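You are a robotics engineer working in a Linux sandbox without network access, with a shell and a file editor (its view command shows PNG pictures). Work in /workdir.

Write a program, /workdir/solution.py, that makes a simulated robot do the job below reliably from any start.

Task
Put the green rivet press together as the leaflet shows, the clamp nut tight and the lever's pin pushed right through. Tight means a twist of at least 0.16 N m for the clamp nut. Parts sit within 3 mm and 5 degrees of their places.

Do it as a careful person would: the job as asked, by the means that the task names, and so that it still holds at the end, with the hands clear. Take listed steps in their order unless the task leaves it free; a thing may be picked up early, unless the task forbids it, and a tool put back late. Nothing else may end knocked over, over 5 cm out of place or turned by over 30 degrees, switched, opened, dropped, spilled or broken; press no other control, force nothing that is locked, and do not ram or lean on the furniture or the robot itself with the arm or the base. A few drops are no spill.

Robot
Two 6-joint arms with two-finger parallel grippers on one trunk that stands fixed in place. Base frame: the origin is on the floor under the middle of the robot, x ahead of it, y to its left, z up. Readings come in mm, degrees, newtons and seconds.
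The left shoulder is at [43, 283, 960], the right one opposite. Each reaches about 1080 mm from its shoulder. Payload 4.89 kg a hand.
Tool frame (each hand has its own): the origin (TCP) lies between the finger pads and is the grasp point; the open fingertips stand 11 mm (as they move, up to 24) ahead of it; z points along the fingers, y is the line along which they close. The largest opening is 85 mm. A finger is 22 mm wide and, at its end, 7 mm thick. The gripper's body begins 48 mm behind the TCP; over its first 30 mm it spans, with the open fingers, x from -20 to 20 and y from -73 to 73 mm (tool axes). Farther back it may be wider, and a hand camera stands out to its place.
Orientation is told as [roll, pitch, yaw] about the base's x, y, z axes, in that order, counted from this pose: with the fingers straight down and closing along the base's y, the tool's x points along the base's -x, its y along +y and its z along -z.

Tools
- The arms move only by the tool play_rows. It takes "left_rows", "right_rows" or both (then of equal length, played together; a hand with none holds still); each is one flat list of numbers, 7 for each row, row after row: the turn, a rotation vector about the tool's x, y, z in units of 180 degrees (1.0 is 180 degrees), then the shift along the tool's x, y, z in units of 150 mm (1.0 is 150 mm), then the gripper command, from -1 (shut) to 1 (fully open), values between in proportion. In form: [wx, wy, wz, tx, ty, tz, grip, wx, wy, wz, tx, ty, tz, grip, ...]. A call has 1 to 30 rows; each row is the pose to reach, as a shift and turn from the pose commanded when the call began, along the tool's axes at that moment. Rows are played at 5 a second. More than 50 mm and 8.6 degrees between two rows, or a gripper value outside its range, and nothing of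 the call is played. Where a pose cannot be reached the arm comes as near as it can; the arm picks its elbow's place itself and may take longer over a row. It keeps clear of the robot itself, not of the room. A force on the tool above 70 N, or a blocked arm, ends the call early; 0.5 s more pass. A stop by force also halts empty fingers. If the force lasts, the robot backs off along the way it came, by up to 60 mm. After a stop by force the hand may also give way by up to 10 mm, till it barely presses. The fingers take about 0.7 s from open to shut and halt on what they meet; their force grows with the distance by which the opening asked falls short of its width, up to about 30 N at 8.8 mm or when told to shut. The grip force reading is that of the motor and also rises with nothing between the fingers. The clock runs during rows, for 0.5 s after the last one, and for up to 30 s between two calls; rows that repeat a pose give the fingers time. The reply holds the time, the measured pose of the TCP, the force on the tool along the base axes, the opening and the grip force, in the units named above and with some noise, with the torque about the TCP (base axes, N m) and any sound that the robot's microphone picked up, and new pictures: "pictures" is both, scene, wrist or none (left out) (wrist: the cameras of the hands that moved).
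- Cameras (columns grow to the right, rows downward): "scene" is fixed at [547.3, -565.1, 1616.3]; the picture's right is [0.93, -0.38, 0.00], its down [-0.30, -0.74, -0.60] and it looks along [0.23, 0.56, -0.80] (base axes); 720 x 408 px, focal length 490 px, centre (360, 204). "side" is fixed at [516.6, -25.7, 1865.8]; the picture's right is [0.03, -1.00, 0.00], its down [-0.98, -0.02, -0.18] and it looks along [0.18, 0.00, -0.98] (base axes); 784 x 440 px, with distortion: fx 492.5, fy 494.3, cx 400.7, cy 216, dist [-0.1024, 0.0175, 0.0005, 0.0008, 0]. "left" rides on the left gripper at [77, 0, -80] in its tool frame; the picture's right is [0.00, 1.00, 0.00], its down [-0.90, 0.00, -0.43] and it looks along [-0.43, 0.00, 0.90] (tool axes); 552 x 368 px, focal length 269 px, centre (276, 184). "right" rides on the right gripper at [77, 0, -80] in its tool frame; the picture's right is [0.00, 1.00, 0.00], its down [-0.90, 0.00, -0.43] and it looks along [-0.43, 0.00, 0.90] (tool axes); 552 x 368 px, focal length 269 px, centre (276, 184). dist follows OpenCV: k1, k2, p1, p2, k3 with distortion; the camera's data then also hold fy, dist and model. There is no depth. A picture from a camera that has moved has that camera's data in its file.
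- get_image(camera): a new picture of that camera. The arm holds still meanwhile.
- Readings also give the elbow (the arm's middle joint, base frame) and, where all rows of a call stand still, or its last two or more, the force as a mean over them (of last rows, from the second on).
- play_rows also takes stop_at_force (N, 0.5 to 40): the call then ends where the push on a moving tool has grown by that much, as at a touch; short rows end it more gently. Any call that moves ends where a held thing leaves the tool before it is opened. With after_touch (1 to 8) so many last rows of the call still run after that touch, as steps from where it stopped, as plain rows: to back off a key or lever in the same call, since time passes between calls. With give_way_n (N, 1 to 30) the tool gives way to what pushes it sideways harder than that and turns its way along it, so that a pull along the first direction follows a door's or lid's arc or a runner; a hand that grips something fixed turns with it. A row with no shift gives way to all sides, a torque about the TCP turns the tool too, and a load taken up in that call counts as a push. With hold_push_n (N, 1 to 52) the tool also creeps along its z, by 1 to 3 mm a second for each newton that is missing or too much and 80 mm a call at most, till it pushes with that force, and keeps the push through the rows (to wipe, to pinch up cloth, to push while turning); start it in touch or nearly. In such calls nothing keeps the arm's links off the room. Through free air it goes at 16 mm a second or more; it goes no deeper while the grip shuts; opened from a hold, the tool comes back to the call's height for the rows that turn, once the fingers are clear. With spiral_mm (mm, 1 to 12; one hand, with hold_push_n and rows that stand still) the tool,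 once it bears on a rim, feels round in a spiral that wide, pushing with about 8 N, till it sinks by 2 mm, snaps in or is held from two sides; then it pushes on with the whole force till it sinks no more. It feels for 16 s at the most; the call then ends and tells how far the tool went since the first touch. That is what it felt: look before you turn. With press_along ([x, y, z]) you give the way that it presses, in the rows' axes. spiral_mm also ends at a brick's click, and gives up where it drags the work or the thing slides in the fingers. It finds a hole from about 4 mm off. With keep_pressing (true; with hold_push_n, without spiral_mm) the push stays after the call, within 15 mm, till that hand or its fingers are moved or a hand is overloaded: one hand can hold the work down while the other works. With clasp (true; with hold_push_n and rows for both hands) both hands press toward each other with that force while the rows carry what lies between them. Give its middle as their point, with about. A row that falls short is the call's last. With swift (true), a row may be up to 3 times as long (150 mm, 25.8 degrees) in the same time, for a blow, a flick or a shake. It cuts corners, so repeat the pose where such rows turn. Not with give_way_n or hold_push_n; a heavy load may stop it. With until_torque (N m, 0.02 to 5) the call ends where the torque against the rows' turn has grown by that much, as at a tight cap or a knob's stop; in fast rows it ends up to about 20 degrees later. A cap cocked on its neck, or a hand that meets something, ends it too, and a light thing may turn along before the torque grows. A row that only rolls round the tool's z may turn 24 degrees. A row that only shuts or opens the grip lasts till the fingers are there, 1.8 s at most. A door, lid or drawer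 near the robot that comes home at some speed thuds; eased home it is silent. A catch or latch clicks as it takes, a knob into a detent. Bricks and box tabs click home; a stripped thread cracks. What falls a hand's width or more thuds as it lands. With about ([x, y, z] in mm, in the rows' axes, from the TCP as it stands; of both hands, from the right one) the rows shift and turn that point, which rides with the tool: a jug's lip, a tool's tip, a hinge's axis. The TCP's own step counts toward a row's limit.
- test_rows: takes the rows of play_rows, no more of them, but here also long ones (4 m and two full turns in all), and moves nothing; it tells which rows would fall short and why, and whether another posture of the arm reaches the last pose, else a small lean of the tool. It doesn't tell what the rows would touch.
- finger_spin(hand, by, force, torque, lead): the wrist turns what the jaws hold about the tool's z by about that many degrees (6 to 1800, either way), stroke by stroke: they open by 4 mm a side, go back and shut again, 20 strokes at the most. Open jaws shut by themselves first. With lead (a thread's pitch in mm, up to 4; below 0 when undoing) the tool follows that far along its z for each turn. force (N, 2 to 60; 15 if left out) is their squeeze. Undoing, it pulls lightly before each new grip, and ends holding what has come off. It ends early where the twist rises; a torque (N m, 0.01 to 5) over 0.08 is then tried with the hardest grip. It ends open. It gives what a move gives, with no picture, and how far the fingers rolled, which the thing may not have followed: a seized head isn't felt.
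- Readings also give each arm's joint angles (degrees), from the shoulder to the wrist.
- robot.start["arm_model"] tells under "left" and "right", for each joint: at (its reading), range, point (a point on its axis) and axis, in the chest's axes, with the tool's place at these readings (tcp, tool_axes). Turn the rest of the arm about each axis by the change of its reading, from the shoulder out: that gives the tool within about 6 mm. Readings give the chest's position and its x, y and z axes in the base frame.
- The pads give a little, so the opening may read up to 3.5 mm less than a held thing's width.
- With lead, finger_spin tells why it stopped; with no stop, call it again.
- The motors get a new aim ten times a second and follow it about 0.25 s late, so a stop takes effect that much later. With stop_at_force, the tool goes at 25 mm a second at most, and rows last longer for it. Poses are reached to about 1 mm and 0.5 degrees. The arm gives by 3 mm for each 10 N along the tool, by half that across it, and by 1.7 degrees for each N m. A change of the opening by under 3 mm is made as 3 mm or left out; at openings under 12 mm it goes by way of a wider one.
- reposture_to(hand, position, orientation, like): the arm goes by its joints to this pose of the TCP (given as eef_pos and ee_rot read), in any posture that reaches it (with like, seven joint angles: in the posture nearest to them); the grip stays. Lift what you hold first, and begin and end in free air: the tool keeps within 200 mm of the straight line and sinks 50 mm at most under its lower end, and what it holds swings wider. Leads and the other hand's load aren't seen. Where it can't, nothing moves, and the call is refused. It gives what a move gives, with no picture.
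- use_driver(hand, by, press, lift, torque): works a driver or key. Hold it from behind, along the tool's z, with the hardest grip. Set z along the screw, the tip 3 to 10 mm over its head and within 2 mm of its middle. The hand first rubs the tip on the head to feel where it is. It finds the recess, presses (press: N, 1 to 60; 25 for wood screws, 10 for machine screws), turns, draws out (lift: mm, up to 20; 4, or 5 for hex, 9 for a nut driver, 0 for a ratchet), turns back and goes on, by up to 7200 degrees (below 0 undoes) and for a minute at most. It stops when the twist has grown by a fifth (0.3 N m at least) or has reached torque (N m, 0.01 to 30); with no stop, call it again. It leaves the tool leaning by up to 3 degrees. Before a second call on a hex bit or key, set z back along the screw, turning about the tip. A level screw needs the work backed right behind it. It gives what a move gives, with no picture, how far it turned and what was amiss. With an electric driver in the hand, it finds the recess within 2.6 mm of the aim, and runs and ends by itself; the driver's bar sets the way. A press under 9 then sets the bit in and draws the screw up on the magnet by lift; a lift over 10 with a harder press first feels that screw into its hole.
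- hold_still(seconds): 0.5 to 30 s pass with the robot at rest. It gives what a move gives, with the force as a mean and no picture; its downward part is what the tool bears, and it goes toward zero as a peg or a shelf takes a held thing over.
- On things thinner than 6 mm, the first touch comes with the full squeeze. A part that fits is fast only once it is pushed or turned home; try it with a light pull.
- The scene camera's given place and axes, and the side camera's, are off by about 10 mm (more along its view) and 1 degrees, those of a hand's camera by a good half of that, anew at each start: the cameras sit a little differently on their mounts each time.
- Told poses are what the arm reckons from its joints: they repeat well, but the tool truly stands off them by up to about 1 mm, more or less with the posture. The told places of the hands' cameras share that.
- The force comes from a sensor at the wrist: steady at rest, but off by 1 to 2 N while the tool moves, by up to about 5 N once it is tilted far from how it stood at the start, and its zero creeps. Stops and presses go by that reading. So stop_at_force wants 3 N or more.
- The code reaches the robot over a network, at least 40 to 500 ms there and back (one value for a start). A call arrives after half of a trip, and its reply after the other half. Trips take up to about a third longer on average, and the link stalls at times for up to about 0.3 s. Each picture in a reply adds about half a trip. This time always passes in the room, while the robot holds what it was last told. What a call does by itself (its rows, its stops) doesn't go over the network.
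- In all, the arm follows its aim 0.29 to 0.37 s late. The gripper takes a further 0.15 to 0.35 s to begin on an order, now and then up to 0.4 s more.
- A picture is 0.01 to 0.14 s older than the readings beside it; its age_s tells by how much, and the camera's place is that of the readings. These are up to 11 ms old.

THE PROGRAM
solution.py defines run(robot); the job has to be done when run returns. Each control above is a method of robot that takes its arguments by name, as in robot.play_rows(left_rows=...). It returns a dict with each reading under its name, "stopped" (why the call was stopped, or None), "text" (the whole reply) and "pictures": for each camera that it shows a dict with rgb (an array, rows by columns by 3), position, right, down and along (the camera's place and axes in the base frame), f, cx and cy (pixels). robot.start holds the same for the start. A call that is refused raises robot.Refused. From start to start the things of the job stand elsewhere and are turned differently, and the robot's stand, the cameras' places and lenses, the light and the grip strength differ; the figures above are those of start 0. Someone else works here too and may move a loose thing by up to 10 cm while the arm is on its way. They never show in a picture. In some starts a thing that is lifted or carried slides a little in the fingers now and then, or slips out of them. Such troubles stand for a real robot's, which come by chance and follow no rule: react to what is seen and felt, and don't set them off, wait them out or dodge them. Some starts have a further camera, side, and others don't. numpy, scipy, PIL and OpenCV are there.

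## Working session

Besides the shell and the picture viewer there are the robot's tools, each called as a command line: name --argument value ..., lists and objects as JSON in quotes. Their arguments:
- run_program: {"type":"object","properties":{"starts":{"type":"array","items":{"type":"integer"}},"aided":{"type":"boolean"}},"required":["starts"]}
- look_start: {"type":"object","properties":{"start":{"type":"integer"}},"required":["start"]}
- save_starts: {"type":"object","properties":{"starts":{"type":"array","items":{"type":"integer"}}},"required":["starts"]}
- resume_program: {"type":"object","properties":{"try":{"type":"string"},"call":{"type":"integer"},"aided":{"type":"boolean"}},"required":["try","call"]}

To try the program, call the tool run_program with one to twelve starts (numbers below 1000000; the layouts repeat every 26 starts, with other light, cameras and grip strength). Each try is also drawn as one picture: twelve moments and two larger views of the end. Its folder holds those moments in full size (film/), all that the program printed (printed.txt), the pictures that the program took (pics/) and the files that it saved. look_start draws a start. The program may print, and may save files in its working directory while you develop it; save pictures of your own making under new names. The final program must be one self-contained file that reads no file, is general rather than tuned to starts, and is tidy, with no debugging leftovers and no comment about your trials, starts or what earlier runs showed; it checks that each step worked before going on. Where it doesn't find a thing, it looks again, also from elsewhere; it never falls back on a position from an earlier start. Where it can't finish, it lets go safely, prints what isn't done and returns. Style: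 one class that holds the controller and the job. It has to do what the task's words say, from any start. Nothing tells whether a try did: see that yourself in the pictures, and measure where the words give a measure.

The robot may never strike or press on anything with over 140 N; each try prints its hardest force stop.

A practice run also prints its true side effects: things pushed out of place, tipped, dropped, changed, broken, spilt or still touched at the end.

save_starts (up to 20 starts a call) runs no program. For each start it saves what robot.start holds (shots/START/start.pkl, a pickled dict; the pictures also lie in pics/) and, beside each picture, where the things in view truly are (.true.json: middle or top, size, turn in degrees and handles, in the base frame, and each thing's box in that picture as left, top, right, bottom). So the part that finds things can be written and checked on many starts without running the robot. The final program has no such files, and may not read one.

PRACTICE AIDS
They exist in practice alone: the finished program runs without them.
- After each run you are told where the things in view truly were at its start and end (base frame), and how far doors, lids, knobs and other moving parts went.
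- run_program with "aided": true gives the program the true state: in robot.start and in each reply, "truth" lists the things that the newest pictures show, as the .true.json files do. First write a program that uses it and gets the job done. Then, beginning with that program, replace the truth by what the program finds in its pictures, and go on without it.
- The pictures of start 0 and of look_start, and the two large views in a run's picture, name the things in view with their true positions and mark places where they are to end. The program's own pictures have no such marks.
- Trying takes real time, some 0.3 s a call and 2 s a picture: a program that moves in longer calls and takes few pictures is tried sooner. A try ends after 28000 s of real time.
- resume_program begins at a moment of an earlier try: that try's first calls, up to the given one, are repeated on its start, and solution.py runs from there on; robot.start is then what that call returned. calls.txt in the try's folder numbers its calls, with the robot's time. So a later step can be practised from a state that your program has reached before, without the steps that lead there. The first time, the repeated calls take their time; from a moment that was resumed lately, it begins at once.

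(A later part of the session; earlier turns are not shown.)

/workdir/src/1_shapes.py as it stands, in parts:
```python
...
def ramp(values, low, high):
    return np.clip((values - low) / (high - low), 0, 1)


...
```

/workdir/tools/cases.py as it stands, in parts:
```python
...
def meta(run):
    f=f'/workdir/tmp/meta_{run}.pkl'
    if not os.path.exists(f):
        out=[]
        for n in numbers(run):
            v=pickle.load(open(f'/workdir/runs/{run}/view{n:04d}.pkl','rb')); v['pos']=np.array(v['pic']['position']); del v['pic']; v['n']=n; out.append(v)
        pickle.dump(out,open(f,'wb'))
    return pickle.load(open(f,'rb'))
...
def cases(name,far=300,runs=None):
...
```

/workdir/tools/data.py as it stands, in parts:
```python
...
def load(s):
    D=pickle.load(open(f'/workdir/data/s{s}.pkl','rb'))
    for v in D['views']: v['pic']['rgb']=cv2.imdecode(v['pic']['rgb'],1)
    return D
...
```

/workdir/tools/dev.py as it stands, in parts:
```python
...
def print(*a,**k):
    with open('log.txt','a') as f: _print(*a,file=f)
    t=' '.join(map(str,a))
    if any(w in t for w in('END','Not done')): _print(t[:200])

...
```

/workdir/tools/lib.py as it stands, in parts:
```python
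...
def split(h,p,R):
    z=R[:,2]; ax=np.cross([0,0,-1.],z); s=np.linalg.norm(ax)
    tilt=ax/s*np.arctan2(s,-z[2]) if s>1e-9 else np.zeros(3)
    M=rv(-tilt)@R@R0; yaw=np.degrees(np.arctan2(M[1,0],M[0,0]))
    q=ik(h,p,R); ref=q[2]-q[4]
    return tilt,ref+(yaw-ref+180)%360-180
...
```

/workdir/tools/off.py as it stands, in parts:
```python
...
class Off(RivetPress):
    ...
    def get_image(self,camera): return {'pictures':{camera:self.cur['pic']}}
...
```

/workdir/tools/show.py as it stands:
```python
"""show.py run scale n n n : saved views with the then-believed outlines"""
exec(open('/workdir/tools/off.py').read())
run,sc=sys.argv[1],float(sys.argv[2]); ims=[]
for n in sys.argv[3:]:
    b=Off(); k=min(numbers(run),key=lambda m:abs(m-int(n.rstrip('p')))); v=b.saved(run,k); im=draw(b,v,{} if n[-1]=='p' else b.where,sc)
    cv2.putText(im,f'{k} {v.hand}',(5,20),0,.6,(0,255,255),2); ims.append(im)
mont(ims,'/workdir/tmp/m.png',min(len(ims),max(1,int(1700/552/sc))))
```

resume_program --try "runs/025_start8" --call 363 --aided true

```text
start 8: the program ran to its end; ended at 954 s after 24 calls; force stops 0; side effects: rp nut is still touched; picture: runs/029_start8/film.png
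truly, at the start (base frame, mm): brass rivet die middle [880.0, -70.0, 793.0], turned -90.0 degrees; die guard middle [756.0, 591.0, 749.0], turned 3.0 degrees; column collar middle [944.0, -17.0, 770.0], turned 163.0 degrees; press head middle [778.0, 465.0, 786.0], turned -163.0 degrees; return spring middle [931.0, 231.0, 755.0], turned -142.0 degrees; press ram middle [827.0, -1.0, 787.0], turned 177.0 degrees; press lever middle [651.0, 22.0, 751.0], turned 61.0 degrees; pivot pin middle [745.0, -248.0, 748.0], turned -93.0 degrees; clamp nut middle [894.0, 337.0, 748.0], turned 17.0 degrees
truly, at the end (base frame, mm): brass rivet die middle [790.0, 100.0, 763.0], turned -65.0 degrees; die guard middle [790.0, 101.0, 769.0], turned -72.0 degrees; column collar middle [790.0, 200.0, 790.0], turned -167.0 degrees; press head middle [791.0, 161.0, 866.0], turned -89.0 degrees; return spring middle [931.0, 231.0, 755.0], turned -142.0 degrees; press ram middle [827.0, -1.0, 787.0], turned 177.0 degrees; press lever middle [651.0, 22.0, 751.0], turned 61.0 degrees; pivot pin middle [745.0, -248.0, 748.0], turned -93.0 degrees; clamp nut middle [790.0, 200.0, 858.0], turned 108.0 degrees; leaflet middle [1130.0, 63.0, 873.0], turned -87.0 degrees
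0.16 [0.1, 0.1, -74.0] ['fingers rolled: 10.0', 'strokes: 2', 'stopped: the twist at the wrist rose to the torque asked for'] [([791.0, 161.0, 866.0], -89.0, 1), ([790.0, 200.0, 858.0], 82.0, 0)]
0.22 [0.1, 0.1, -84.6] ['fingers rolled: 1.0', 'strokes: 2', 'stopped: the twist at the wrist rose to the torque asked for'] [([790.0, 161.0, 866.0], -89.0, 1), ([790.0, 200.0, 858.0], 79.0, 0)]
0.3 [-0.1, 0.0, -88.0] ['fingers rolled: 1.0', 'strokes: 2', 'stopped: the twist at the wrist rose to the torque asked for'] [([790.0, 161.0, 866.0], -90.0, 1), ([790.0, 200.0, 858.0], 77.0, 0)]
-31 -29 -29 -28 -20 -24 -21 -21 -19 -17 -14 -11 -8 -5 -3 -3 [([791.0, 161.0, 866.0], -89.0, 1), ([790.0, 200.0, 858.0], 108.0, 0)]
```

```bash
cd /workdir && tail -3 runs/014_start0/calls.txt && cat > solution.py <<'E'
import numpy as np
def run(robot):
    st=robot.start
    h='left'
    def extra(r): return [l for l in r['text'].split('\n') if not any(k in l for k in('eef_pos','ee_rot','ft_force','wrist_torque','finger_gap','grip_force','joint','elbow','chest','time_s','mean force'))]
    def nut(): return [(x['centre'],x['yaw'],x['tilt']) for x in robot.get_image(camera=h)['truth'] if 'nut' in x['name'] or 'head' in x['name']]
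    robot.play_rows(left_rows=[0,0,0,0,0,0,0.2]*5)
    r=robot.play_rows(left_rows=[x for k in range(1,13) for x in (0,0,-7.5*k/180,0,0,0,0.2)]); print(r['left_ee_rot'],nut())
    robot.play_rows(left_rows=[0,0,0,0,0,0,-1]*4)
    def go(step,n):
        out=[]
        for k in range(n):
            r=robot.play_rows(**{h+'_rows':[0,0,step/180,0,0,0,-1]*2}); s=extra(r)
            out.append(f"{r[h+'_wrist_torque'][2]*100:.0f}"+(str(s) if s else ''))
            if r[h+'_wrist_torque'][2]>.25 and step>0: break
        print(step,' '.join(out),r['left_finger_gap'],nut())
    go(2,30); go(-3,24)
E
```

```text
250 522.2 s play_rows
251 522.4 s get_image
252 524.1 s play_rows
```

resume_program --try "runs/014_start0" --call 251 --aided true

```text
start 0: the program ran to its end; ended at 566 s after 35 calls; force stops 0; side effects: rp nut is still touched; rp head is still touched; picture: runs/030_start0/film.png
truly, at the start (base frame, mm): brass rivet die middle [880.0, -170.0, 793.0], turned -90.0 degrees; die guard middle [939.0, 460.0, 749.0], turned 9.0 degrees; column collar middle [800.0, 231.0, 770.0], turned -59.0 degrees; press head middle [663.0, 202.0, 786.0], turned 111.0 degrees; return spring middle [640.0, -183.0, 755.0], turned 106.0 degrees; press ram middle [892.0, 88.0, 787.0], turned -140.0 degrees; press lever middle [705.0, -210.0, 758.0], turned -90.0 degrees; pivot pin middle [894.0, -302.0, 748.0], turned -79.0 degrees; clamp nut middle [1026.0, 346.0, 748.0], turned 59.0 degrees
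truly, at the end (base frame, mm): brass rivet die middle [790.0, 0.0, 763.0], turned -85.0 degrees; die guard middle [943.0, 388.0, 749.0], turned 7.0 degrees; column collar middle [790.0, 100.0, 790.0], turned -58.0 degrees; press head middle [792.0, 60.0, 866.0], turned -88.0 degrees; return spring middle [640.0, -183.0, 755.0], turned 106.0 degrees; press ram middle [892.0, 88.0, 787.0], turned -140.0 degrees; press lever middle [705.0, -210.0, 758.0], turned -90.0 degrees; pivot pin middle [894.0, -302.0, 748.0], turned -79.0 degrees; clamp nut middle [790.0, 100.0, 859.0], turned 24.0 degrees; leaflet middle [1064.0, -89.0, 873.0], turned -92.0 degrees
[-0.2, 0.1, -49.5] [([790.0, 61.0, 866.0], -90.0, 0), ([790.0, 100.0, 858.0], -34.0, 0)]
2 2 2 3 3 72 40.7 [([790.0, 61.0, 866.0], -90.0, 0), ([790.0, 100.0, 858.0], -42.0, 0)]
-3 -31 -31 -32 -33 -33 -31 -32 -26 -23 -20 -15 -23 -90 -171 0 -5 -4 -6 -5 -72 -169 -34 -93 -142 40.7 [([792.0, 60.0, 866.0], -88.0, 1), ([790.0, 100.0, 859.0], 24.0, 0)]
```

```bash
cd /workdir
grep -h -E 'hold pin|hold lever' runs/025_start*/log.txt | awk '{print $4,$6}' | sort | uniq -c; for s in 6 7; do echo == $s; grep -A200 'STEP hang_lever' runs/025_start$s/log.txt | grep -v -E 'anchor|head \[' | cut -c1-200 | head -42; done
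```

```text
     16 lever 10.0
     65 lever 9.9
      3 pin 15.6
     13 pin 17.9
      5 pin 18.0
      2 pin 18.1
      2 pin 8.0
      2 pin 8.1
== 6
[528 1302s] STEP hang_lever cpu 206
[528 1302s]   plan lever right cost 2.0 open 28 w 10 pick [ 731.5 -313.2  771.5] yaw -104 lean 15 -> [ 793.3 -125.9  924.9] yaw -269 lean 15 0s
[528 1302s]   plan pin none 0s
[528 1302s]   plan pin right cost 4.0 open 26 w 8 pick [ 896.5 -367.4  769.8] yaw -15 lean 10 -> [678.1  -0.  769.7] yaw 0 lean 10 1s
[528 1302s]   plan pin left cost 4.3 open 36 w 18 pick [647.1   0.  769.8] yaw 0 lean 15 -> [758.6 -13.7 923.5] yaw 1 lean 15 2s
[532 1313s]     polish pin col 0.28 sup 0.80 err [-0.6  1.  -0.1] true [890.0, -365.0, 748.0] yaw -104 tilt 90
[535 1318s]     polish pin col 0.27 sup 0.69 err [-0.5  0.7 -0.2] true [890.0, -365.0, 748.0] yaw -104 tilt 90
[541 1327s]     hold pin gap 8.1 shift [-0.8  0.2 -0.1] turn [-0.  -0.1  0. ] sup 0.74  err [ 0.9  0.6 -0.1] true [889.0, -365.0, 793.0] yaw -104 tilt 90
[545 1336s]     hold pin gap 8.1 shift [-0.9  0.2  0.1] turn [-0.  -0.1  0. ] sup 0.65  err [ 0.8  0.1 -0. ] true [669.0, 0.0, 803.0] yaw -90 tilt 90
[550 1347s]   plan pin left cost 5.2 open 36 w 18 pick [647.8  -0.3 768.3] yaw 0 lean 15 -> [758.7 -13.7 923.5] yaw 1 lean 15 2s
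[557 1368s]     polish pin col 0.21 sup 0.85 err [ 2.1  0.4 -1.6] true [669.0, -1.0, 748.0] yaw -90 tilt 90
[560 1372s]     polish pin col 0.22 sup 0.78 err [ 2.9  0.4 -1.5] true [669.0, -1.0, 748.0] yaw -90 tilt 90
[566 1381s]     hold pin gap 18.1 shift [ 0.   0.4 -0.4] turn [ 0.  -0.1  0.1] sup 0.76  err [ 2.7 -0.1 -1. ] true [669.0, 0.0, 793.0] yaw -90 tilt 90
[566 1381s]   plan lever right cost 2.0 open 28 w 10 pick [ 731.5 -313.2  771.5] yaw -104 lean 15 -> [ 793.3 -125.9  924.9] yaw -269 lean 15 0s
[574 1400s]     polish lever col 0.36 sup 0.44 err [-0.7 -2.   0.2] true [730.0, -323.0, 751.0] yaw 76 tilt 45
[574 1400s]   plan lever right cost 2.0 open 28 w 10 pick [ 731.7 -314.6  771.6] yaw -105 lean 15 -> [ 793.3 -126.   924.9] yaw -269 lean 15 0s
[577 1403s]     polish lever col 0.59 sup 0.47 err [ -5.4 -16.    0.3] true [730.0, -323.0, 751.0] yaw 76 tilt 45
[577 1403s]   plan lever right cost 2.0 open 28 w 10 pick [ 727.2 -328.7  771.8] yaw -105 lean 15 -> [ 793.3 -126.   924.9] yaw -269 lean 15 0s
[580 1406s]     polish lever col 0.30 sup 0.52 err [ -3.9 -11.3   0.4] true [730.0, -323.0, 751.0] yaw 76 tilt 45
[583 1410s]     polish lever col 0.29 sup 0.43 err [-0.5 -2.   0.5] true [730.0, -323.0, 751.0] yaw 76 tilt 45
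[583 1410s]   plan lever none 0s
[583 1410s]   plan lever none 0s
[583 1410s]   plan lever none 0s
[583 1410s]   plan lever none 0s
[583 1410s]   plan lever none 0s
[583 1410s]   plan lever none 0s
[583 1410s]   plan lever none 0s
[583 1410s]   plan lever none 0s
[583 1410s]   plan lever none 0s
[583 1410s]   plan lever none 0s
[583 1410s]   plan lever none 0s
[583 1410s]   plan lever none 0s
[583 1410s]   plan lever none 0s
[583 1410s]   plan lever none 0s
[583 1410s]   plan lever none 0s
[583 1410s]   plan lever none 0s
[583 1410s]   plan lever none 0s
[583 1410s]   plan lever none 0s
[583 1410s]   plan lever none 0s
[583 1410s]   plan lever none 0s
[583 1410s]   plan lever none 0s
[583 1410s]   plan lever none 0s
== 7
[415 973s] STEP hang_lever cpu 141
[415 973s]   plan lever right cost 4.3 open 28 w 10 pick [700.3 -49.  768.8] yaw -211 lean 0 -> [789.8 -36.9 922.6] yaw 90 lean -1 2s
[415 973s]   plan pin none 0s
[415 973s]   plan pin right cost 2.9 open 36 w 18 pick [ 935.  -323.   769.5] yaw 4 lean 15 -> [617.1  90.  769.3] yaw 0 lean 15 1s
[415 973s]   plan pin left cost 4.2 open 36 w 18 pick [617.1  90.  769.4] yaw 0 lean 15 -> [757.3  37.7 923.4] yaw -0 lean 15 5s
[419 985s]     polish pin col 0.37 sup 0.84 err [ 1.4  0.3 -0.7] true [958.0, -321.0, 748.0] yaw -85 tilt 90
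[422 989s]     polish pin col 0.39 sup 0.75 err [ 1.8  0.3 -0.7] true [958.0, -321.0, 748.0] yaw -85 tilt 90
[429 1000s]     hold pin gap 17.9 shift [ 0.5 -0.1  0.2] turn [-0.   0.1 -0.1] sup 0.72  err [ 1.7 -0.3 -0.1] true [958.0, -321.0, 793.0] yaw -85 tilt 90
[434 1011s]     hold pin gap 17.9 shift [ 0.4 -0.1  0.2] turn [-0.   0.  -0.1] sup 0.78  err [ 1.5 -0.1  0.2] true [639.0, 91.0, 803.0] yaw -90 tilt 90
[440 1022s]   plan pin left cost 4.2 open 36 w 18 pick [616.7  90.2 769.7] yaw -0 lean 15 -> [757.2  37.8 923.4] yaw -0 lean 15 2s
[448 1042s]     polish pin col 0.33 sup 0.81 err [-0.8  1.1 -0.6] true [638.0, 90.0, 748.0] yaw -90 tilt 90
[452 1048s]     polish pin col 0.30 sup 0.79 err [-0.5  0.9 -0.7] true [638.0, 90.0, 748.0] yaw -90 tilt 90
[458 1057s]     hold pin gap 17.9 shift [0.  0.1 0.1] turn [-0.  -0.1 -0. ] sup 0.80  err [-0.   0.9 -0.9] true [638.0, 90.0, 793.0] yaw -90 tilt 90
[458 1057s]   plan lever right cost 4.3 open 28 w 10 pick [700.3 -49.  768.8] yaw -211 lean 0 -> [789.8 -36.9 922.6] yaw 90 lean -1 1s
[466 1075s]     polish lever col 0.44 sup 0.79 err [-1.4  0.5 -0.4] true [725.0, -63.0, 751.0] yaw -31 tilt 1
[469 1080s]     polish lever col 0.40 sup 0.76 err [-1.7  0.3 -0.2] true [725.0, -63.0, 751.0] yaw -31 tilt 1
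[475 1089s]     hold lever gap 9.9 shift [ 1.  -0.1 -0.1] turn [0.  2.9 0.1] sup 0.68 DOUBT err [-0.1  0.4 -0. ] true [724.0, -63.0, 796.0] yaw -31 tilt 1
[483 1105s]   ACROSS lever [736.3, 68.7, 1041.0] [-0.3, -40.1, -30.0] 10s
[485 1105s]     hold lever gap 9.9 shift [ 1.3 -0.1  1. ] turn [ 0.  -2.8 -0.1] sup 0.66  err [-0.2  0.3 -0.9] true [790.0, -66.0, 931.0] yaw -90 tilt 1
[486 1108s]     correct lever 4.99 [-0.7  0.9 -1.6] [-2.3 -0.   0.1]
[488 1108s]     hold lever gap 9.9 shift [-0.  -0.2  0.1] turn [ 0.  -0.1 -0.2] sup 0.72  err [ 0.   0.  -0.6] true [789.0, -66.0, 930.0] yaw -90 tilt 1
[489 1112s]     correct lever 1.04 [0.2 0.4 0.2] [-0.3  0.2 -0.2]
[492 1118s]   push lever left 1.5 calls 3 [0.5, -0.4, 0.8]
[494 1118s]     hold lever gap 9.9 shift [-1.1  0.1  6.8] turn [  0. -15.  -0.] sup 0.66  err [ 0.4  1.1 -1.2] true [789.0, -65.0, 899.0] yaw -90 tilt 14
[494 1118s] TROUBLE RuntimeError('the lever does not go into the fork') ['logged', 'hang_lever']
lever: the lever does not go into the fork
[505 1140s]   ACROSS lever [710.0, 357.1, 939.0] [-0.2, 0.0, 0.0] 5s
[507 1140s]     hold lever gap 9.9 shift [ 0.3  0.1 -0.1] turn [-0.   3.7  0.2] sup 0.71  err [ 0.3  0.2 -1.6] true [789.0, -65.0, 931.0] yaw -90 tilt 1
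[508 1142s]     correct lever 8.15 [ 1.3 -1.8  3.1] [3.5 0.  0.2]
[510 1142s]     hold lever gap 9.9 shift [0.1 0.  0.1] turn [-0.  0.  0.] sup 0.69  err [-0.4  0.4 -0.6] true [791.0, -66.0, 932.0] yaw -89 tilt 2
[511 1145s]     correct lever 2.78 [-0.7  0.2 -0.7] [ 0.1  0.1 -0.7]
[513 1145s]     hold lever gap 9.9 shift [-0.  -0.   0.1] turn [0. 0. 0.] sup 0.69  err [-0.6  0.8 -0.4] true [790.0, -66.0, 931.0] yaw -90 tilt 2
[514 1148s]     correct lever 0.98 [-0.  -0.5 -0.3] [-0.   0.1 -0.3]
[515 1151s]   push lever left -0.1 calls 1 [1.1, -0.3, -3.3]
[517 1151s]     hold lever gap 9.9 shift [-0.  -0.  -0.1] turn [ 0. -0. -0.] sup 0.71  err [ 0.3  0.1 -0.8] true [789.0, -66.0, 904.0] yaw -90 tilt 2
[518 1154s]     correct lever 2.32 [1.  0.1 0.6] [ 0.1 -0.1  0.5]
[518 1154s] TROUBLE RuntimeError('there is no free way for the left hand') ['logged', 'hang_lever', 'present', 'travel']
lever: there is no free way for the left hand
[528 1173s]   ACROSS lever [739.2, 125.6, 1071.8] [0.0, -40.2, -60.1] 9s
[530 1173s]     hold lever gap 9.9 shift [ 0.3 -0.1 -1.9] turn [-0.  -2.4  0. ] sup 0.71  err [-0.1  0.6  1.6] true [791.0, -66.0, 931.0] yaw -90 tilt 2
[531 1176s]     correct lever 7.48 [-1.3  1.5 -3.6] [-2.7  0.2  0. ]
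[533 1176s]     hold lever gap 9.9 shift [ 0.   0.  -0.1] turn [ 0. -0.  0.] sup 0.73  err [0.3 1.1 1. ] true [789.0, -66.0, 930.0] yaw -90 tilt 0
```

```bash
cd /workdir && cat tmp/t5.py; ls runs/025_start6/state* runs/025_start7/state* runs/025_start2/state* runs/025_start1/state*; echo; grep -A80 'STEP fit spring' runs/025_start2/log.txt | grep -v -E 'anchor|head \[' | cut -c1-200 | head -50
```

```text
# planner on the true layouts
exec(open('/workdir/tools/off.py').read())
CAL=pickle.load(open('data/cal.pkl','rb'))
for s in map(int,sys.argv[1:]):
    D=load(s); b=Off(); _,b.mount_error,b.bench=CAL[s]
    b.where={**fixtures(G,D['col']),**true_poses(G,[t for v in D['views'][::-1] for t in v['truth']])}
    print('start',s,D['col'][:2])
    for n in 'die guard collar head nut spring ram pin lever'.split():
        t=time.time(); hands={'pin':['left'],'lever':['right']}.get(n,HANDS)
        d=lambda T:f'{T[:3,3].round()} yaw {wrap(bearing(T[:3,1])-90):.0f} lean {np.degrees(np.arcsin(T[:3,2]@np.cross(T[:3,1],[0,0,1]))):.0f}'
        p=b.plan(n,b.where[n],hands,*b.places(n))
        if not p:
            try: p=b.relay(n,hands)
            except RuntimeError as e: print('  ',n,'FAIL',b.where[n][:3,3]); b.where[n]=b.places(n)[0][0]; continue
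            print(f'   relay {n} {p.hand} {p.cost:.1f} {p.opening} {d(b.where[n]@p.reach)} -> {d(p.goal@p.grip)}'); b.where[n]=p.goal
            p=b.plan(n,b.where[n],hands,*b.places(n))
        print(f'   {n} {p.hand} {p.cost:.1f} {p.opening} {d(b.where[n]@p.reach)} -> {d(p.goal@p.grip)} {time.time()-t:.0f}s',flush=True)
        b.where[n]=p.goal
runs/025_start1/state0000.pkl
runs/025_start1/state0058.pkl
runs/025_start1/state0087.pkl
runs/025_start2/state0000.pkl
runs/025_start2/state0060.pkl
runs/025_start2/state0080.pkl
runs/025_start2/state0116.pkl
runs/025_start2/state0142.pkl
runs/025_start2/state0172.pkl
runs/025_start2/state0196.pkl
runs/025_start2/state0219.pkl
runs/025_start2/state0345.pkl
runs/025_start6/state0000.pkl
runs/025_start6/state0059.pkl
runs/025_start6/state0086.pkl
runs/025_start6/state0236.pkl
runs/025_start6/state0277.pkl
runs/025_start6/state0305.pkl
runs/025_start6/state0334.pkl
runs/025_start6/state0357.pkl
runs/025_start6/state0470.pkl
runs/025_start6/state0503.pkl
runs/025_start6/state0528.pkl
runs/025_start7/state0000.pkl
runs/025_start7/state0062.pkl
runs/025_start7/state0081.pkl
runs/025_start7/state0112.pkl
runs/025_start7/state0139.pkl
runs/025_start7/state0161.pkl
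runs/025_start7/state0186.pkl
runs/025_start7/state0224.pkl
runs/025_start7/state0343.pkl
runs/025_start7/state0391.pkl
runs/025_start7/state0415.pkl

[345 789s] STEP fit spring cpu 119
[345 789s]   plan spring left cost 2.0 open 40 w 22 pick [891.3 134.4 778.9] yaw -30 lean 10 -> [788.5  -3.8 888.5] yaw 74 lean 10 2s
[348 795s]     polish spring col 0.61 sup 0.78 err [ 0.4 -0.8 -0.4] true [894.0, 134.0, 755.0] yaw 82 tilt 0
[351 799s]     polish spring col 0.52 sup 0.72 err [ 0.9 -1.2 -0.2] true [894.0, 134.0, 755.0] yaw 82 tilt 0
[359 810s]     hold spring gap 21.6 shift [ 3.1 -0.2  7.4] turn [ 0.  -1.9 -0. ] sup 0.74 DOUBT err [ 0.3 -0.1  1.3] true [893.0, 133.0, 790.0] yaw 78 tilt 0
[365 822s]     hold spring gap 21.6 shift [0.  0.  0.8] turn [-0.  -1.2  0. ] sup 0.67 DOUBT err [0.4 0.1 0.8] true [789.0, -2.0, 872.0] yaw -163 tilt 2
[366 824s]     correct spring 2.62 [0.1 2.8 0.8] [-1.3  0.   0. ]
[367 824s]     hold spring gap 21.6 shift [ 0.2  0.1 -0.2] turn [ 0.   0.1 -0. ] sup 0.59 DOUBT err [-0.6 -0.3  1.6] true [790.0, 0.0, 873.0] yaw -163 tilt 3
[368 826s]     correct spring 1.42 [ 0.2 -0.1 -0.9] [ 1.1  0.  -0. ]
[369 826s]     hold spring gap 21.6 shift [0.2 0.  0.6] turn [-0.  -1.1  0. ] sup 0.66 DOUBT err [ 0.3 -0.3  1. ] true [789.0, 1.0, 872.0] yaw -163 tilt 2
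[370 827s]     correct spring 1.28 [0.3 0.3 0.7] [-1.3  0.   0. ]
[371 827s]     hold spring gap 21.6 shift [0.6 0.1 0. ] turn [ 0.  -2.9 -0. ] sup 0.65 DOUBT err [-0.3 -0.4  1.8] true [790.0, 0.0, 872.0] yaw -163 tilt 3
[372 829s]     correct spring 1.14 [-0.1  1.5 -0.3] [-1.7  0.   0. ]
[378 838s] TROUBLE RuntimeError('the right hand does not get to where it should') ['look_across', 'look_across', 'travel', 'settle']
spring: the right hand does not get to where it should
[389 860s]     hold spring gap 21.1 shift [-10.3   0.  -12.1] turn [-0.   0.8  0. ] sup 0.66 DOUBT err [ 0.2 -9.2 -5.9] true [789.0, 0.0, 892.0] yaw 14 tilt 1
[390 863s]     correct spring 16.42 [  0.8   9.7 -13.3] [-3.5 -0.  -0. ]
[391 863s]     hold spring gap 21.1 shift [-0.2 -0.   0.1] turn [ 0.   0.1 -0. ] sup 0.46 DOUBT err [-0.6 -9.8 -5.2] true [790.0, 9.0, 879.0] yaw 14 tilt 3
[392 865s]     correct spring 0.59 [ 0.3  0.2 -0.4] [-0.3 -0.1 -0. ]
[395 871s]   ACROSS spring [736.5, -91.3, 1003.3] [-0.1, -39.8, 59.9] 7s
[397 871s]     hold spring gap 21.1 shift [-0.1  0.1  0. ] turn [-0.  0.  0.] sup 0.47  err [ -0.5 -10.5  -5.2] true [791.0, 10.0, 879.0] yaw 14 tilt 3
[398 874s]     correct spring 0.93 [-0.6 -0.  -0.4] [0.3 0.1 0. ]
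[401 882s]   push spring left -1.8 calls 1 [1.0, -0.9, 0.6]
[404 886s]   sits spring False [ 1.5 -1.6  1.1] sup 0.30 col 0.00 err [ 69.2  74.7 114.5] true [722.0, -77.0, 751.0] yaw -114 tilt 90
[404 886s]   LOSE spring err [ 67.1  75.5 111. ] true [722.0, -77.0, 751.0] yaw -114 tilt 90
[404 886s] TROUBLE RuntimeError('the spring does not sit in its place') ['logged', 'fit']
spring: the spring does not sit in its place
[418 916s]   sits spring False [ 0.4 -0.2 -2.7] sup 0.31 col 0.00 err [ 68.1  76.1 110.6] true [722.0, -77.0, 751.0] yaw -114 tilt 90
[421 920s]   refind spring [720.6 -77.9 750.5] up -0.0 views 1 col 0.60 sup 0.66 err [-1.4 -0.9 -0.5] 2s
[425 926s]   refind spring [720.7 -77.8 750.6] up -0.0 views 2 col 0.68 sup 0.73 err [-1.3 -0.8 -0.4] 3s
[425 926s]   plan spring none 1s
[425 926s]   plan spring none 2s
[425 926s]   plan spring none 2s
[425 926s]   plan spring none 2s
[425 926s]   plan spring none 1s
[425 926s]   plan spring none 2s
[425 926s]   plan spring none 1s
[425 926s]   plan spring none 1s
[425 926s]   plan spring none 2s
[425 926s]   plan spring none 2s
[425 926s]   plan spring none 3s
[425 926s]   plan spring none 3s
[425 926s]   plan spring none 2s
[425 926s]   plan spring none 2s
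[425 926s]   plan spring none 2s
[425 926s]   plan spring none 2s
[425 926s]   plan spring none 2s
[425 926s]   plan spring none 2s
[425 926s]   plan spring none 2s
[425 926s]   plan spring none 1s
```

```bash
cd /workdir && python - <<'E'
exec(open('/workdir/tools/cases.py').read())
for s in range(20):
    D=load(s); out=[]
    for v in D['views']:
        for t in v['truth']:
            if t['name'].endswith('lever'):
                k=(t['centre'],t['yaw'],t['tilt'])
                if not out or out[-1]!=k: out.append(k)
    print(s,out[:4])
for run in ('025_start6',):
    out=[]
    for v in meta(run):
        t=(v['truth'] or {}).get('lever')
        if t:
            k=(t['centre'],t['yaw'],t['tilt'])
            if not out or out[-1][1:]!=k: out.append((v['n'],*k))
    print(out)
E
grep -E 'find lever|lever' runs/025_start6/log.txt | head -5 | cut -c1-200; python tools/show.py 025_start6 2 574 583
```

```text
0 [([705.0, -210.0, 758.0], -90.0, 3)]
1 [([755.0, -260.0, 758.0], -90.0, 3)]
2 [([776.0, -88.0, 751.0], -177.0, 1)]
3 [([771.0, -125.0, 751.0], -79.0, 1)]
4 [([816.0, -200.0, 753.0], -112.0, 0)]
5 [([620.0, -255.0, 751.0], 100.0, 1)]
6 [([730.0, -323.0, 751.0], 76.0, 45)]
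7 [([725.0, -63.0, 751.0], -31.0, 1)]
8 [([651.0, 22.0, 751.0], 61.0, 1)]
9 [([753.0, -267.0, 751.0], 100.0, 1)]
10 [([725.0, -187.0, 751.0], -100.0, 9)]
11 [([706.0, -104.0, 751.0], -33.0, 1)]
12 [([702.0, -4.0, 751.0], 155.0, 1)]
13 [([736.0, -166.0, 751.0], 158.0, 1)]
14 [([705.0, -310.0, 758.0], -90.0, 3)]
15 [([705.0, -210.0, 758.0], -90.0, 3)]
16 [([657.0, -288.0, 751.0], 110.0, 1)]
17 [([705.0, -260.0, 758.0], -90.0, 3)]
18 [([635.0, -249.0, 751.0], -108.0, 1)]
19 [([755.0, -160.0, 758.0], -90.0, 3)]
[(5, [730.0, -323.0, 751.0], 76.0, 45)]
[62 145s]   find lever [ 729.1 -323.7  751. ] up 0.7 views 9 col 0.73 sup 0.84 err [-0.9 -0.7  0. ] 33s
[67 169s]   find lever [ 728.8 -323.5  751.1] up 1.0 views 10 col 0.80 sup 0.64 err [-1.2 -0.5  0.1] 28s
[528 1302s] STEP hang_lever cpu 206
[528 1302s]   plan lever right cost 2.0 open 28 w 10 pick [ 731.5 -313.2  771.5] yaw -104 lean 15 -> [ 793.3 -125.9  924.9] yaw -269 lean 15 0s
[566 1381s]   plan lever right cost 2.0 open 28 w 10 pick [ 731.5 -313.2  771.5] yaw -104 lean 15 -> [ 793.3 -125.9  924.9] yaw -269 lean 15 0s
```

View /workdir/tmp/m.png

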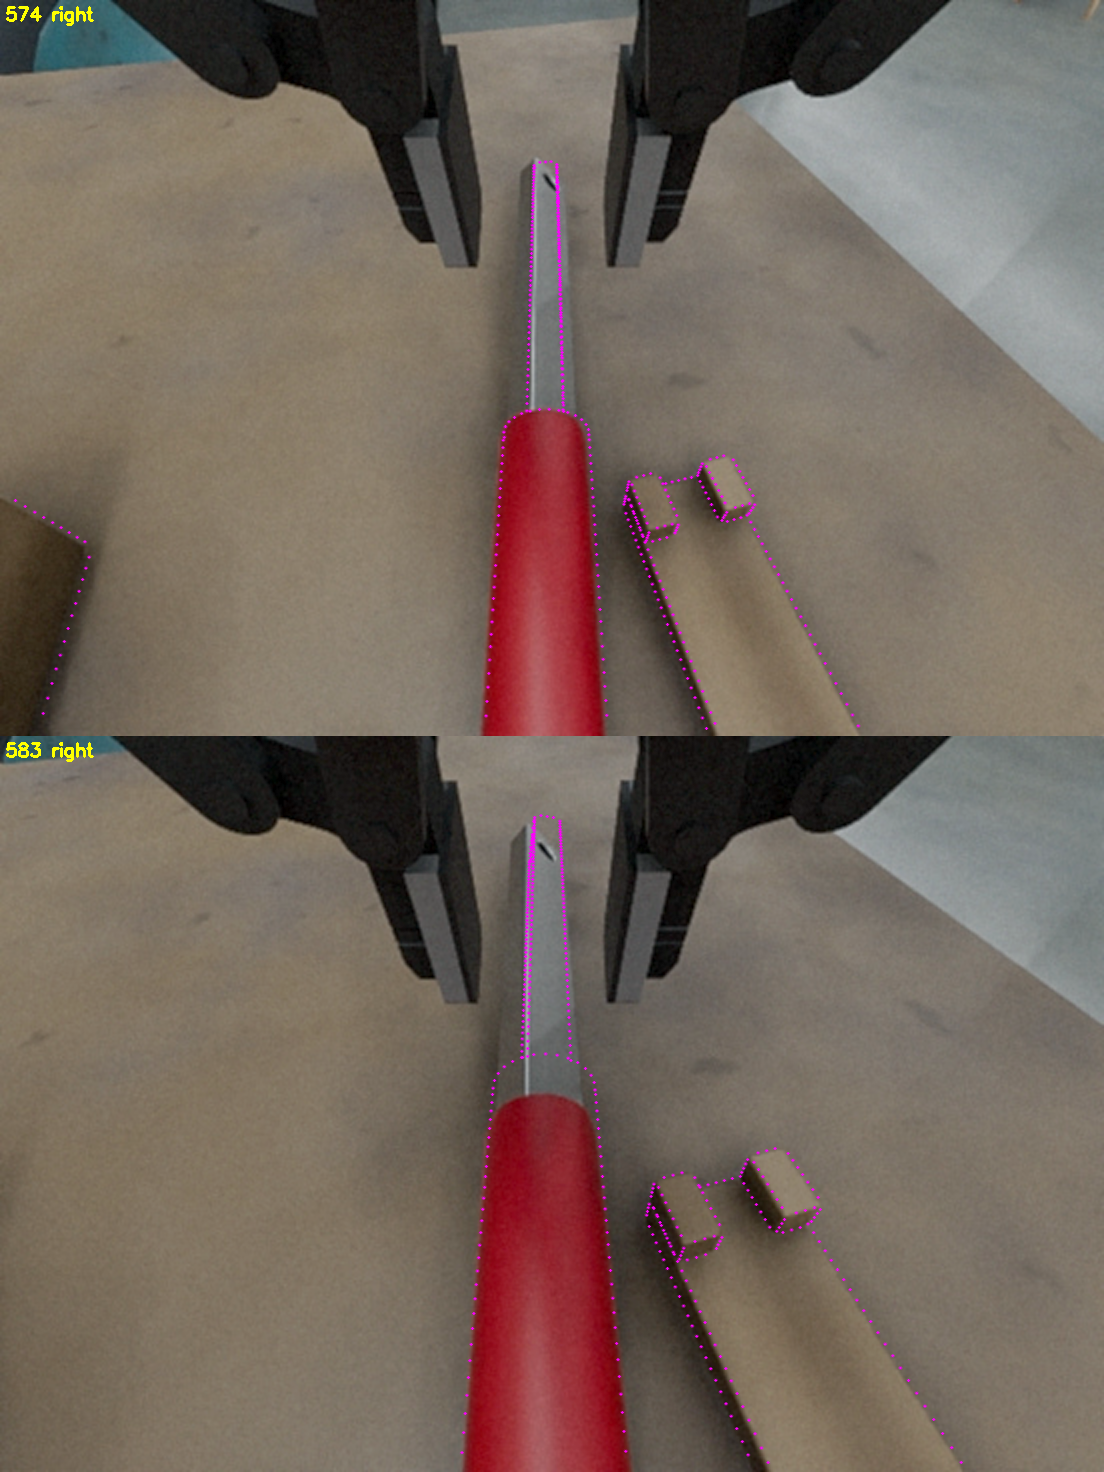

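```bash
cd /workdir && cut -c1-200 runs/017_start0/printed.txt | tail -22; echo; cut -c1-200 runs/016_start0/printed.txt | tail -14; grep -h -E 'push pin|standoff|STIR' runs/02[3-5]*/log.txt | cut -c1-160
```

```text
[([704.0, -210.0, 832.0], -90.0, 3)]
[ 9.64445034e+01 -2.16053330e-14  1.80512142e+01]
above t 635.3 [789.6, -59.1, 960.5] [-0.1, -15.2, 90.0] F [0.4, 0.2, -2.9] T [0.1, 0.04, 0.01] gap 9.9 29.5 
[([789.0, -67.0, 942.0], -90.0, 0)]
down t 641.4 [790.0, -59.1, 919.6] [-0.1, -15.2, 90.0] F [0.4, 0.2, -2.8] T [0.08, 0.05, -0.01] gap 9.9 30.1 
[790.         -59.44450341 920.05121415]
[([790.0, -67.0, 901.0], -90.0, 0)] [([716.0, 36.0, 904.0], -91.0, 90)]
pin before t 643.7 [720.6, 38.2, 923.4] [0.0, -15.2, -0.1] F [0.3, -1.9, -0.9] T [0.28, 0.03, 0.07] gap 17.9 29.3 
[([746.0, 37.0, 902.0], -91.0, 90)]
[723.7, 37.8, 923.2] [0.6, -1.5, -2.2] [0.2, 0.5, -2.9] [([750.0, 37.0, 902.0], -91.0, 90)] [([790.0, 61.0, 866.0], -90.0, 1)]
[726.2, 37.7, 923.2] [-2.4, -1.2, -1.1] [1.6, 0.3, -3.0] [([752.0, 37.0, 901.0], -91.0, 90)] [([791.0, 61.0, 866.0], -90.0, 1)]
[728.0, 37.5, 923.2] [-4.6, -1.2, -2.1] [3.2, 0.1, -3.3] [([754.0, 37.0, 902.0], -91.0, 89)] [([791.0, 61.0, 866.0], -89.0, 1)]
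[731.0, 37.5, 923.4] [-5.5, -2.2, -2.2] [4.6, 0.3, -3.4] [([757.0, 37.0, 902.0], -91.0, 89)] [([792.0, 61.0, 866.0], -88.0, 1)]
[733.9, 37.6, 923.4] [-5.9, -1.6, -1.5] [5.0, -0.1, -3.6] [([760.0, 37.0, 901.0], -91.0, 89)] [([792.0, 61.0, 866.0], -88.0, 1)]
[736.8, 37.4, 923.5] [-5.9, -2.0, -0.2] [5.1, 0.4, -3.4] [([763.0, 36.0, 902.0], -91.0, 89)] [([792.0, 61.0, 866.0], -88.0, 1)]
[739.7, 37.1, 923.7] [-6.1, -2.3, -0.3] [5.2, 0.3, -3.4] [([765.0, 36.0, 902.0], -91.0, 89)] [([792.0, 61.0, 866.0], -88.0, 1)]
[742.7, 37.1, 923.4] [-6.4, -2.4, -0.5] [5.2, 0.3, -3.5] [([768.0, 36.0, 902.0], -91.0, 89)] [([792.0, 61.0, 866.0], -88.0, 1)]
[746.2, 37.1, 923.6] [-6.6, -2.6, 0.1] [5.6, 0.8, -3.9] [([772.0, 36.0, 902.0], -91.0, 89)] [([792.0, 61.0, 866.0], -88.0, 1)]
[748.4, 37.5, 923.4] [-7.0, -1.8, -0.7] [5.5, 1.1, -3.9] [([774.0, 37.0, 901.0], -91.0, 89)] [([792.0, 61.0, 866.0], -88.0, 1)]
[751.9, 37.2, 923.2] [-6.9, -1.1, -0.6] [5.2, 1.5, -3.8] [([778.0, 36.0, 901.0], -90.0, 89)] [([792.0, 61.0, 866.0], -88.0, 1)]
[754.5, 37.2, 923.1] [-6.8, -1.4, -0.2] [5.5, 1.7, -4.1] [([780.0, 36.0, 901.0], -90.0, 89)] [([792.0, 61.0, 866.0], -88.0, 1)]
[757.5, 37.1, 923.2] [-9.2, -1.3, 0.0] [5.2, 1.6, -4.2] [([783.0, 36.0, 901.0], -90.0, 89)] [([792.0, 61.0, 866.0], -88.0, 1)]

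at t 609.9 [651.4, 31.2, 769.4] [0.2, -14.8, -0.1] F [0.5, -1.2, -0.6] T [0.19, 0.06, 0.04] gap 33.4 0.0 
gripped t 612.1 [651.4, 31.2, 769.4] [0.2, -14.8, -0.1] F [0.3, -1.3, -0.5] T [0.22, 0.02, 0.04] gap 17.9 29.6 
lifted t 614.7 [651.3, 31.2, 794.4] [0.2, -14.8, -0.1] F [0.8, -1.9, -1.2] T [0.29, 0.1, 0.05] gap 17.9 29.8 
at t 622.6 [706.4, -223.5, 774.8] [0.1, -18.4, 90.1] F [0.2, 0.5, -0.5] T [-0.02, 0.01, -0.01] gap 34.6 0.0 
gripped t 624.8 [705.6, -223.4, 775.0] [0.3, -18.4, 90.1] F [-5.2, 0.1, 1.3] T [-0.09, 0.07, 0.08] gap 28.1 29.6 
lifted t 627.4 [705.6, -223.3, 775.3] [0.6, -17.9, 90.0] F [8.8, -1.2, -60.5] T [-0.13, -0.08, 0.06] gap 28.1 29.7 
[ 1.16388682e+02 -2.60145110e-14  1.70496549e+01]
above t 632.4 [792.2, -73.8, 955.9] [0.7, -14.6, 90.1] F [0.0, 0.2, -1.3] T [0.04, -0.02, -0.04] gap 0.0 23.7 
down t 638.5 [792.0, -74.9, 913.9] [0.7, -14.6, 90.1] F [0.3, 0.2, -0.7] T [0.01, 0.02, -0.01] gap 0.0 24.3 
[790.         -79.3886819  919.04965492]
pin before t 640.2 [720.7, 37.1, 922.4] [0.2, -14.7, -0.1] F [0.5, -0.8, -0.9] T [0.13, 0.07, 0.02] gap 17.9 30.1 
[756.83822603  37.         922.52906622]
pin in t 642.9 [729.1, 37.2, 922.4] [0.2, -14.8, -0.2] F [0.5, -2.1, -0.7] T [0.27, 0.13, 0.03] gap 17.9 29.9 stopped in row 8 (left hand): the force on the tool changed by as much as was asked; the c
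 t 642.9 [791.7, -74.7, 914.2] [0.7, -14.6, 90.1] F [0.2, 0.4, -0.8] T [0.0, 0.01, -0.02] gap 0.0 24.1 stopped in row 8 (left hand): the force on the tool changed by as much as was asked; the commande
[594 1396s]   push pin left 20.9 calls 5 [-2.0, -2.4, 1.1]
[709 1617s]   push pin left -3.6 calls 1 [-0.6, -1.9, -0.9]
[712 1620s]   standoff -0.3 err [-0.2  1.   1.2] true [783.0, 36.0, 901.0] yaw -89 tilt 90
[506 1165s]   push pin left -4.0 calls 1 [-1.0, 0.1, 0.7]
[509 1168s]   standoff 2.8 err [-4.4  0.7  1.5] true [782.0, 136.0, 901.0] yaw -91 tilt 91
[515 1180s]   standoff 1.2 err [-2.  -0.1  1.3] true [782.0, 136.0, 901.0] yaw -89 tilt 91
[495 1144s]   push pin left -3.0 calls 1 [-2.5, -1.6, 0.1]
[498 1147s]   standoff 0.3 err [-1.1  0.   0.7] true [833.0, -14.0, 901.0] yaw -89 tilt 90
[596 1363s]   push pin left -3.7 calls 3 [-17.8, 2.5, -1.7]
[599 1367s]   standoff 1.3 err [-2.1 -0.2  1.7] true [783.0, -63.0, 900.0] yaw -90 tilt 92
[713 1474s]   push pin left -1.9 calls 1 [-0.8, 0.4, -2.3]
[716 1478s]   standoff 0.7 err [ 0.1 -0.  -0.1] true [783.0, 136.0, 900.0] yaw 92 tilt 90
```

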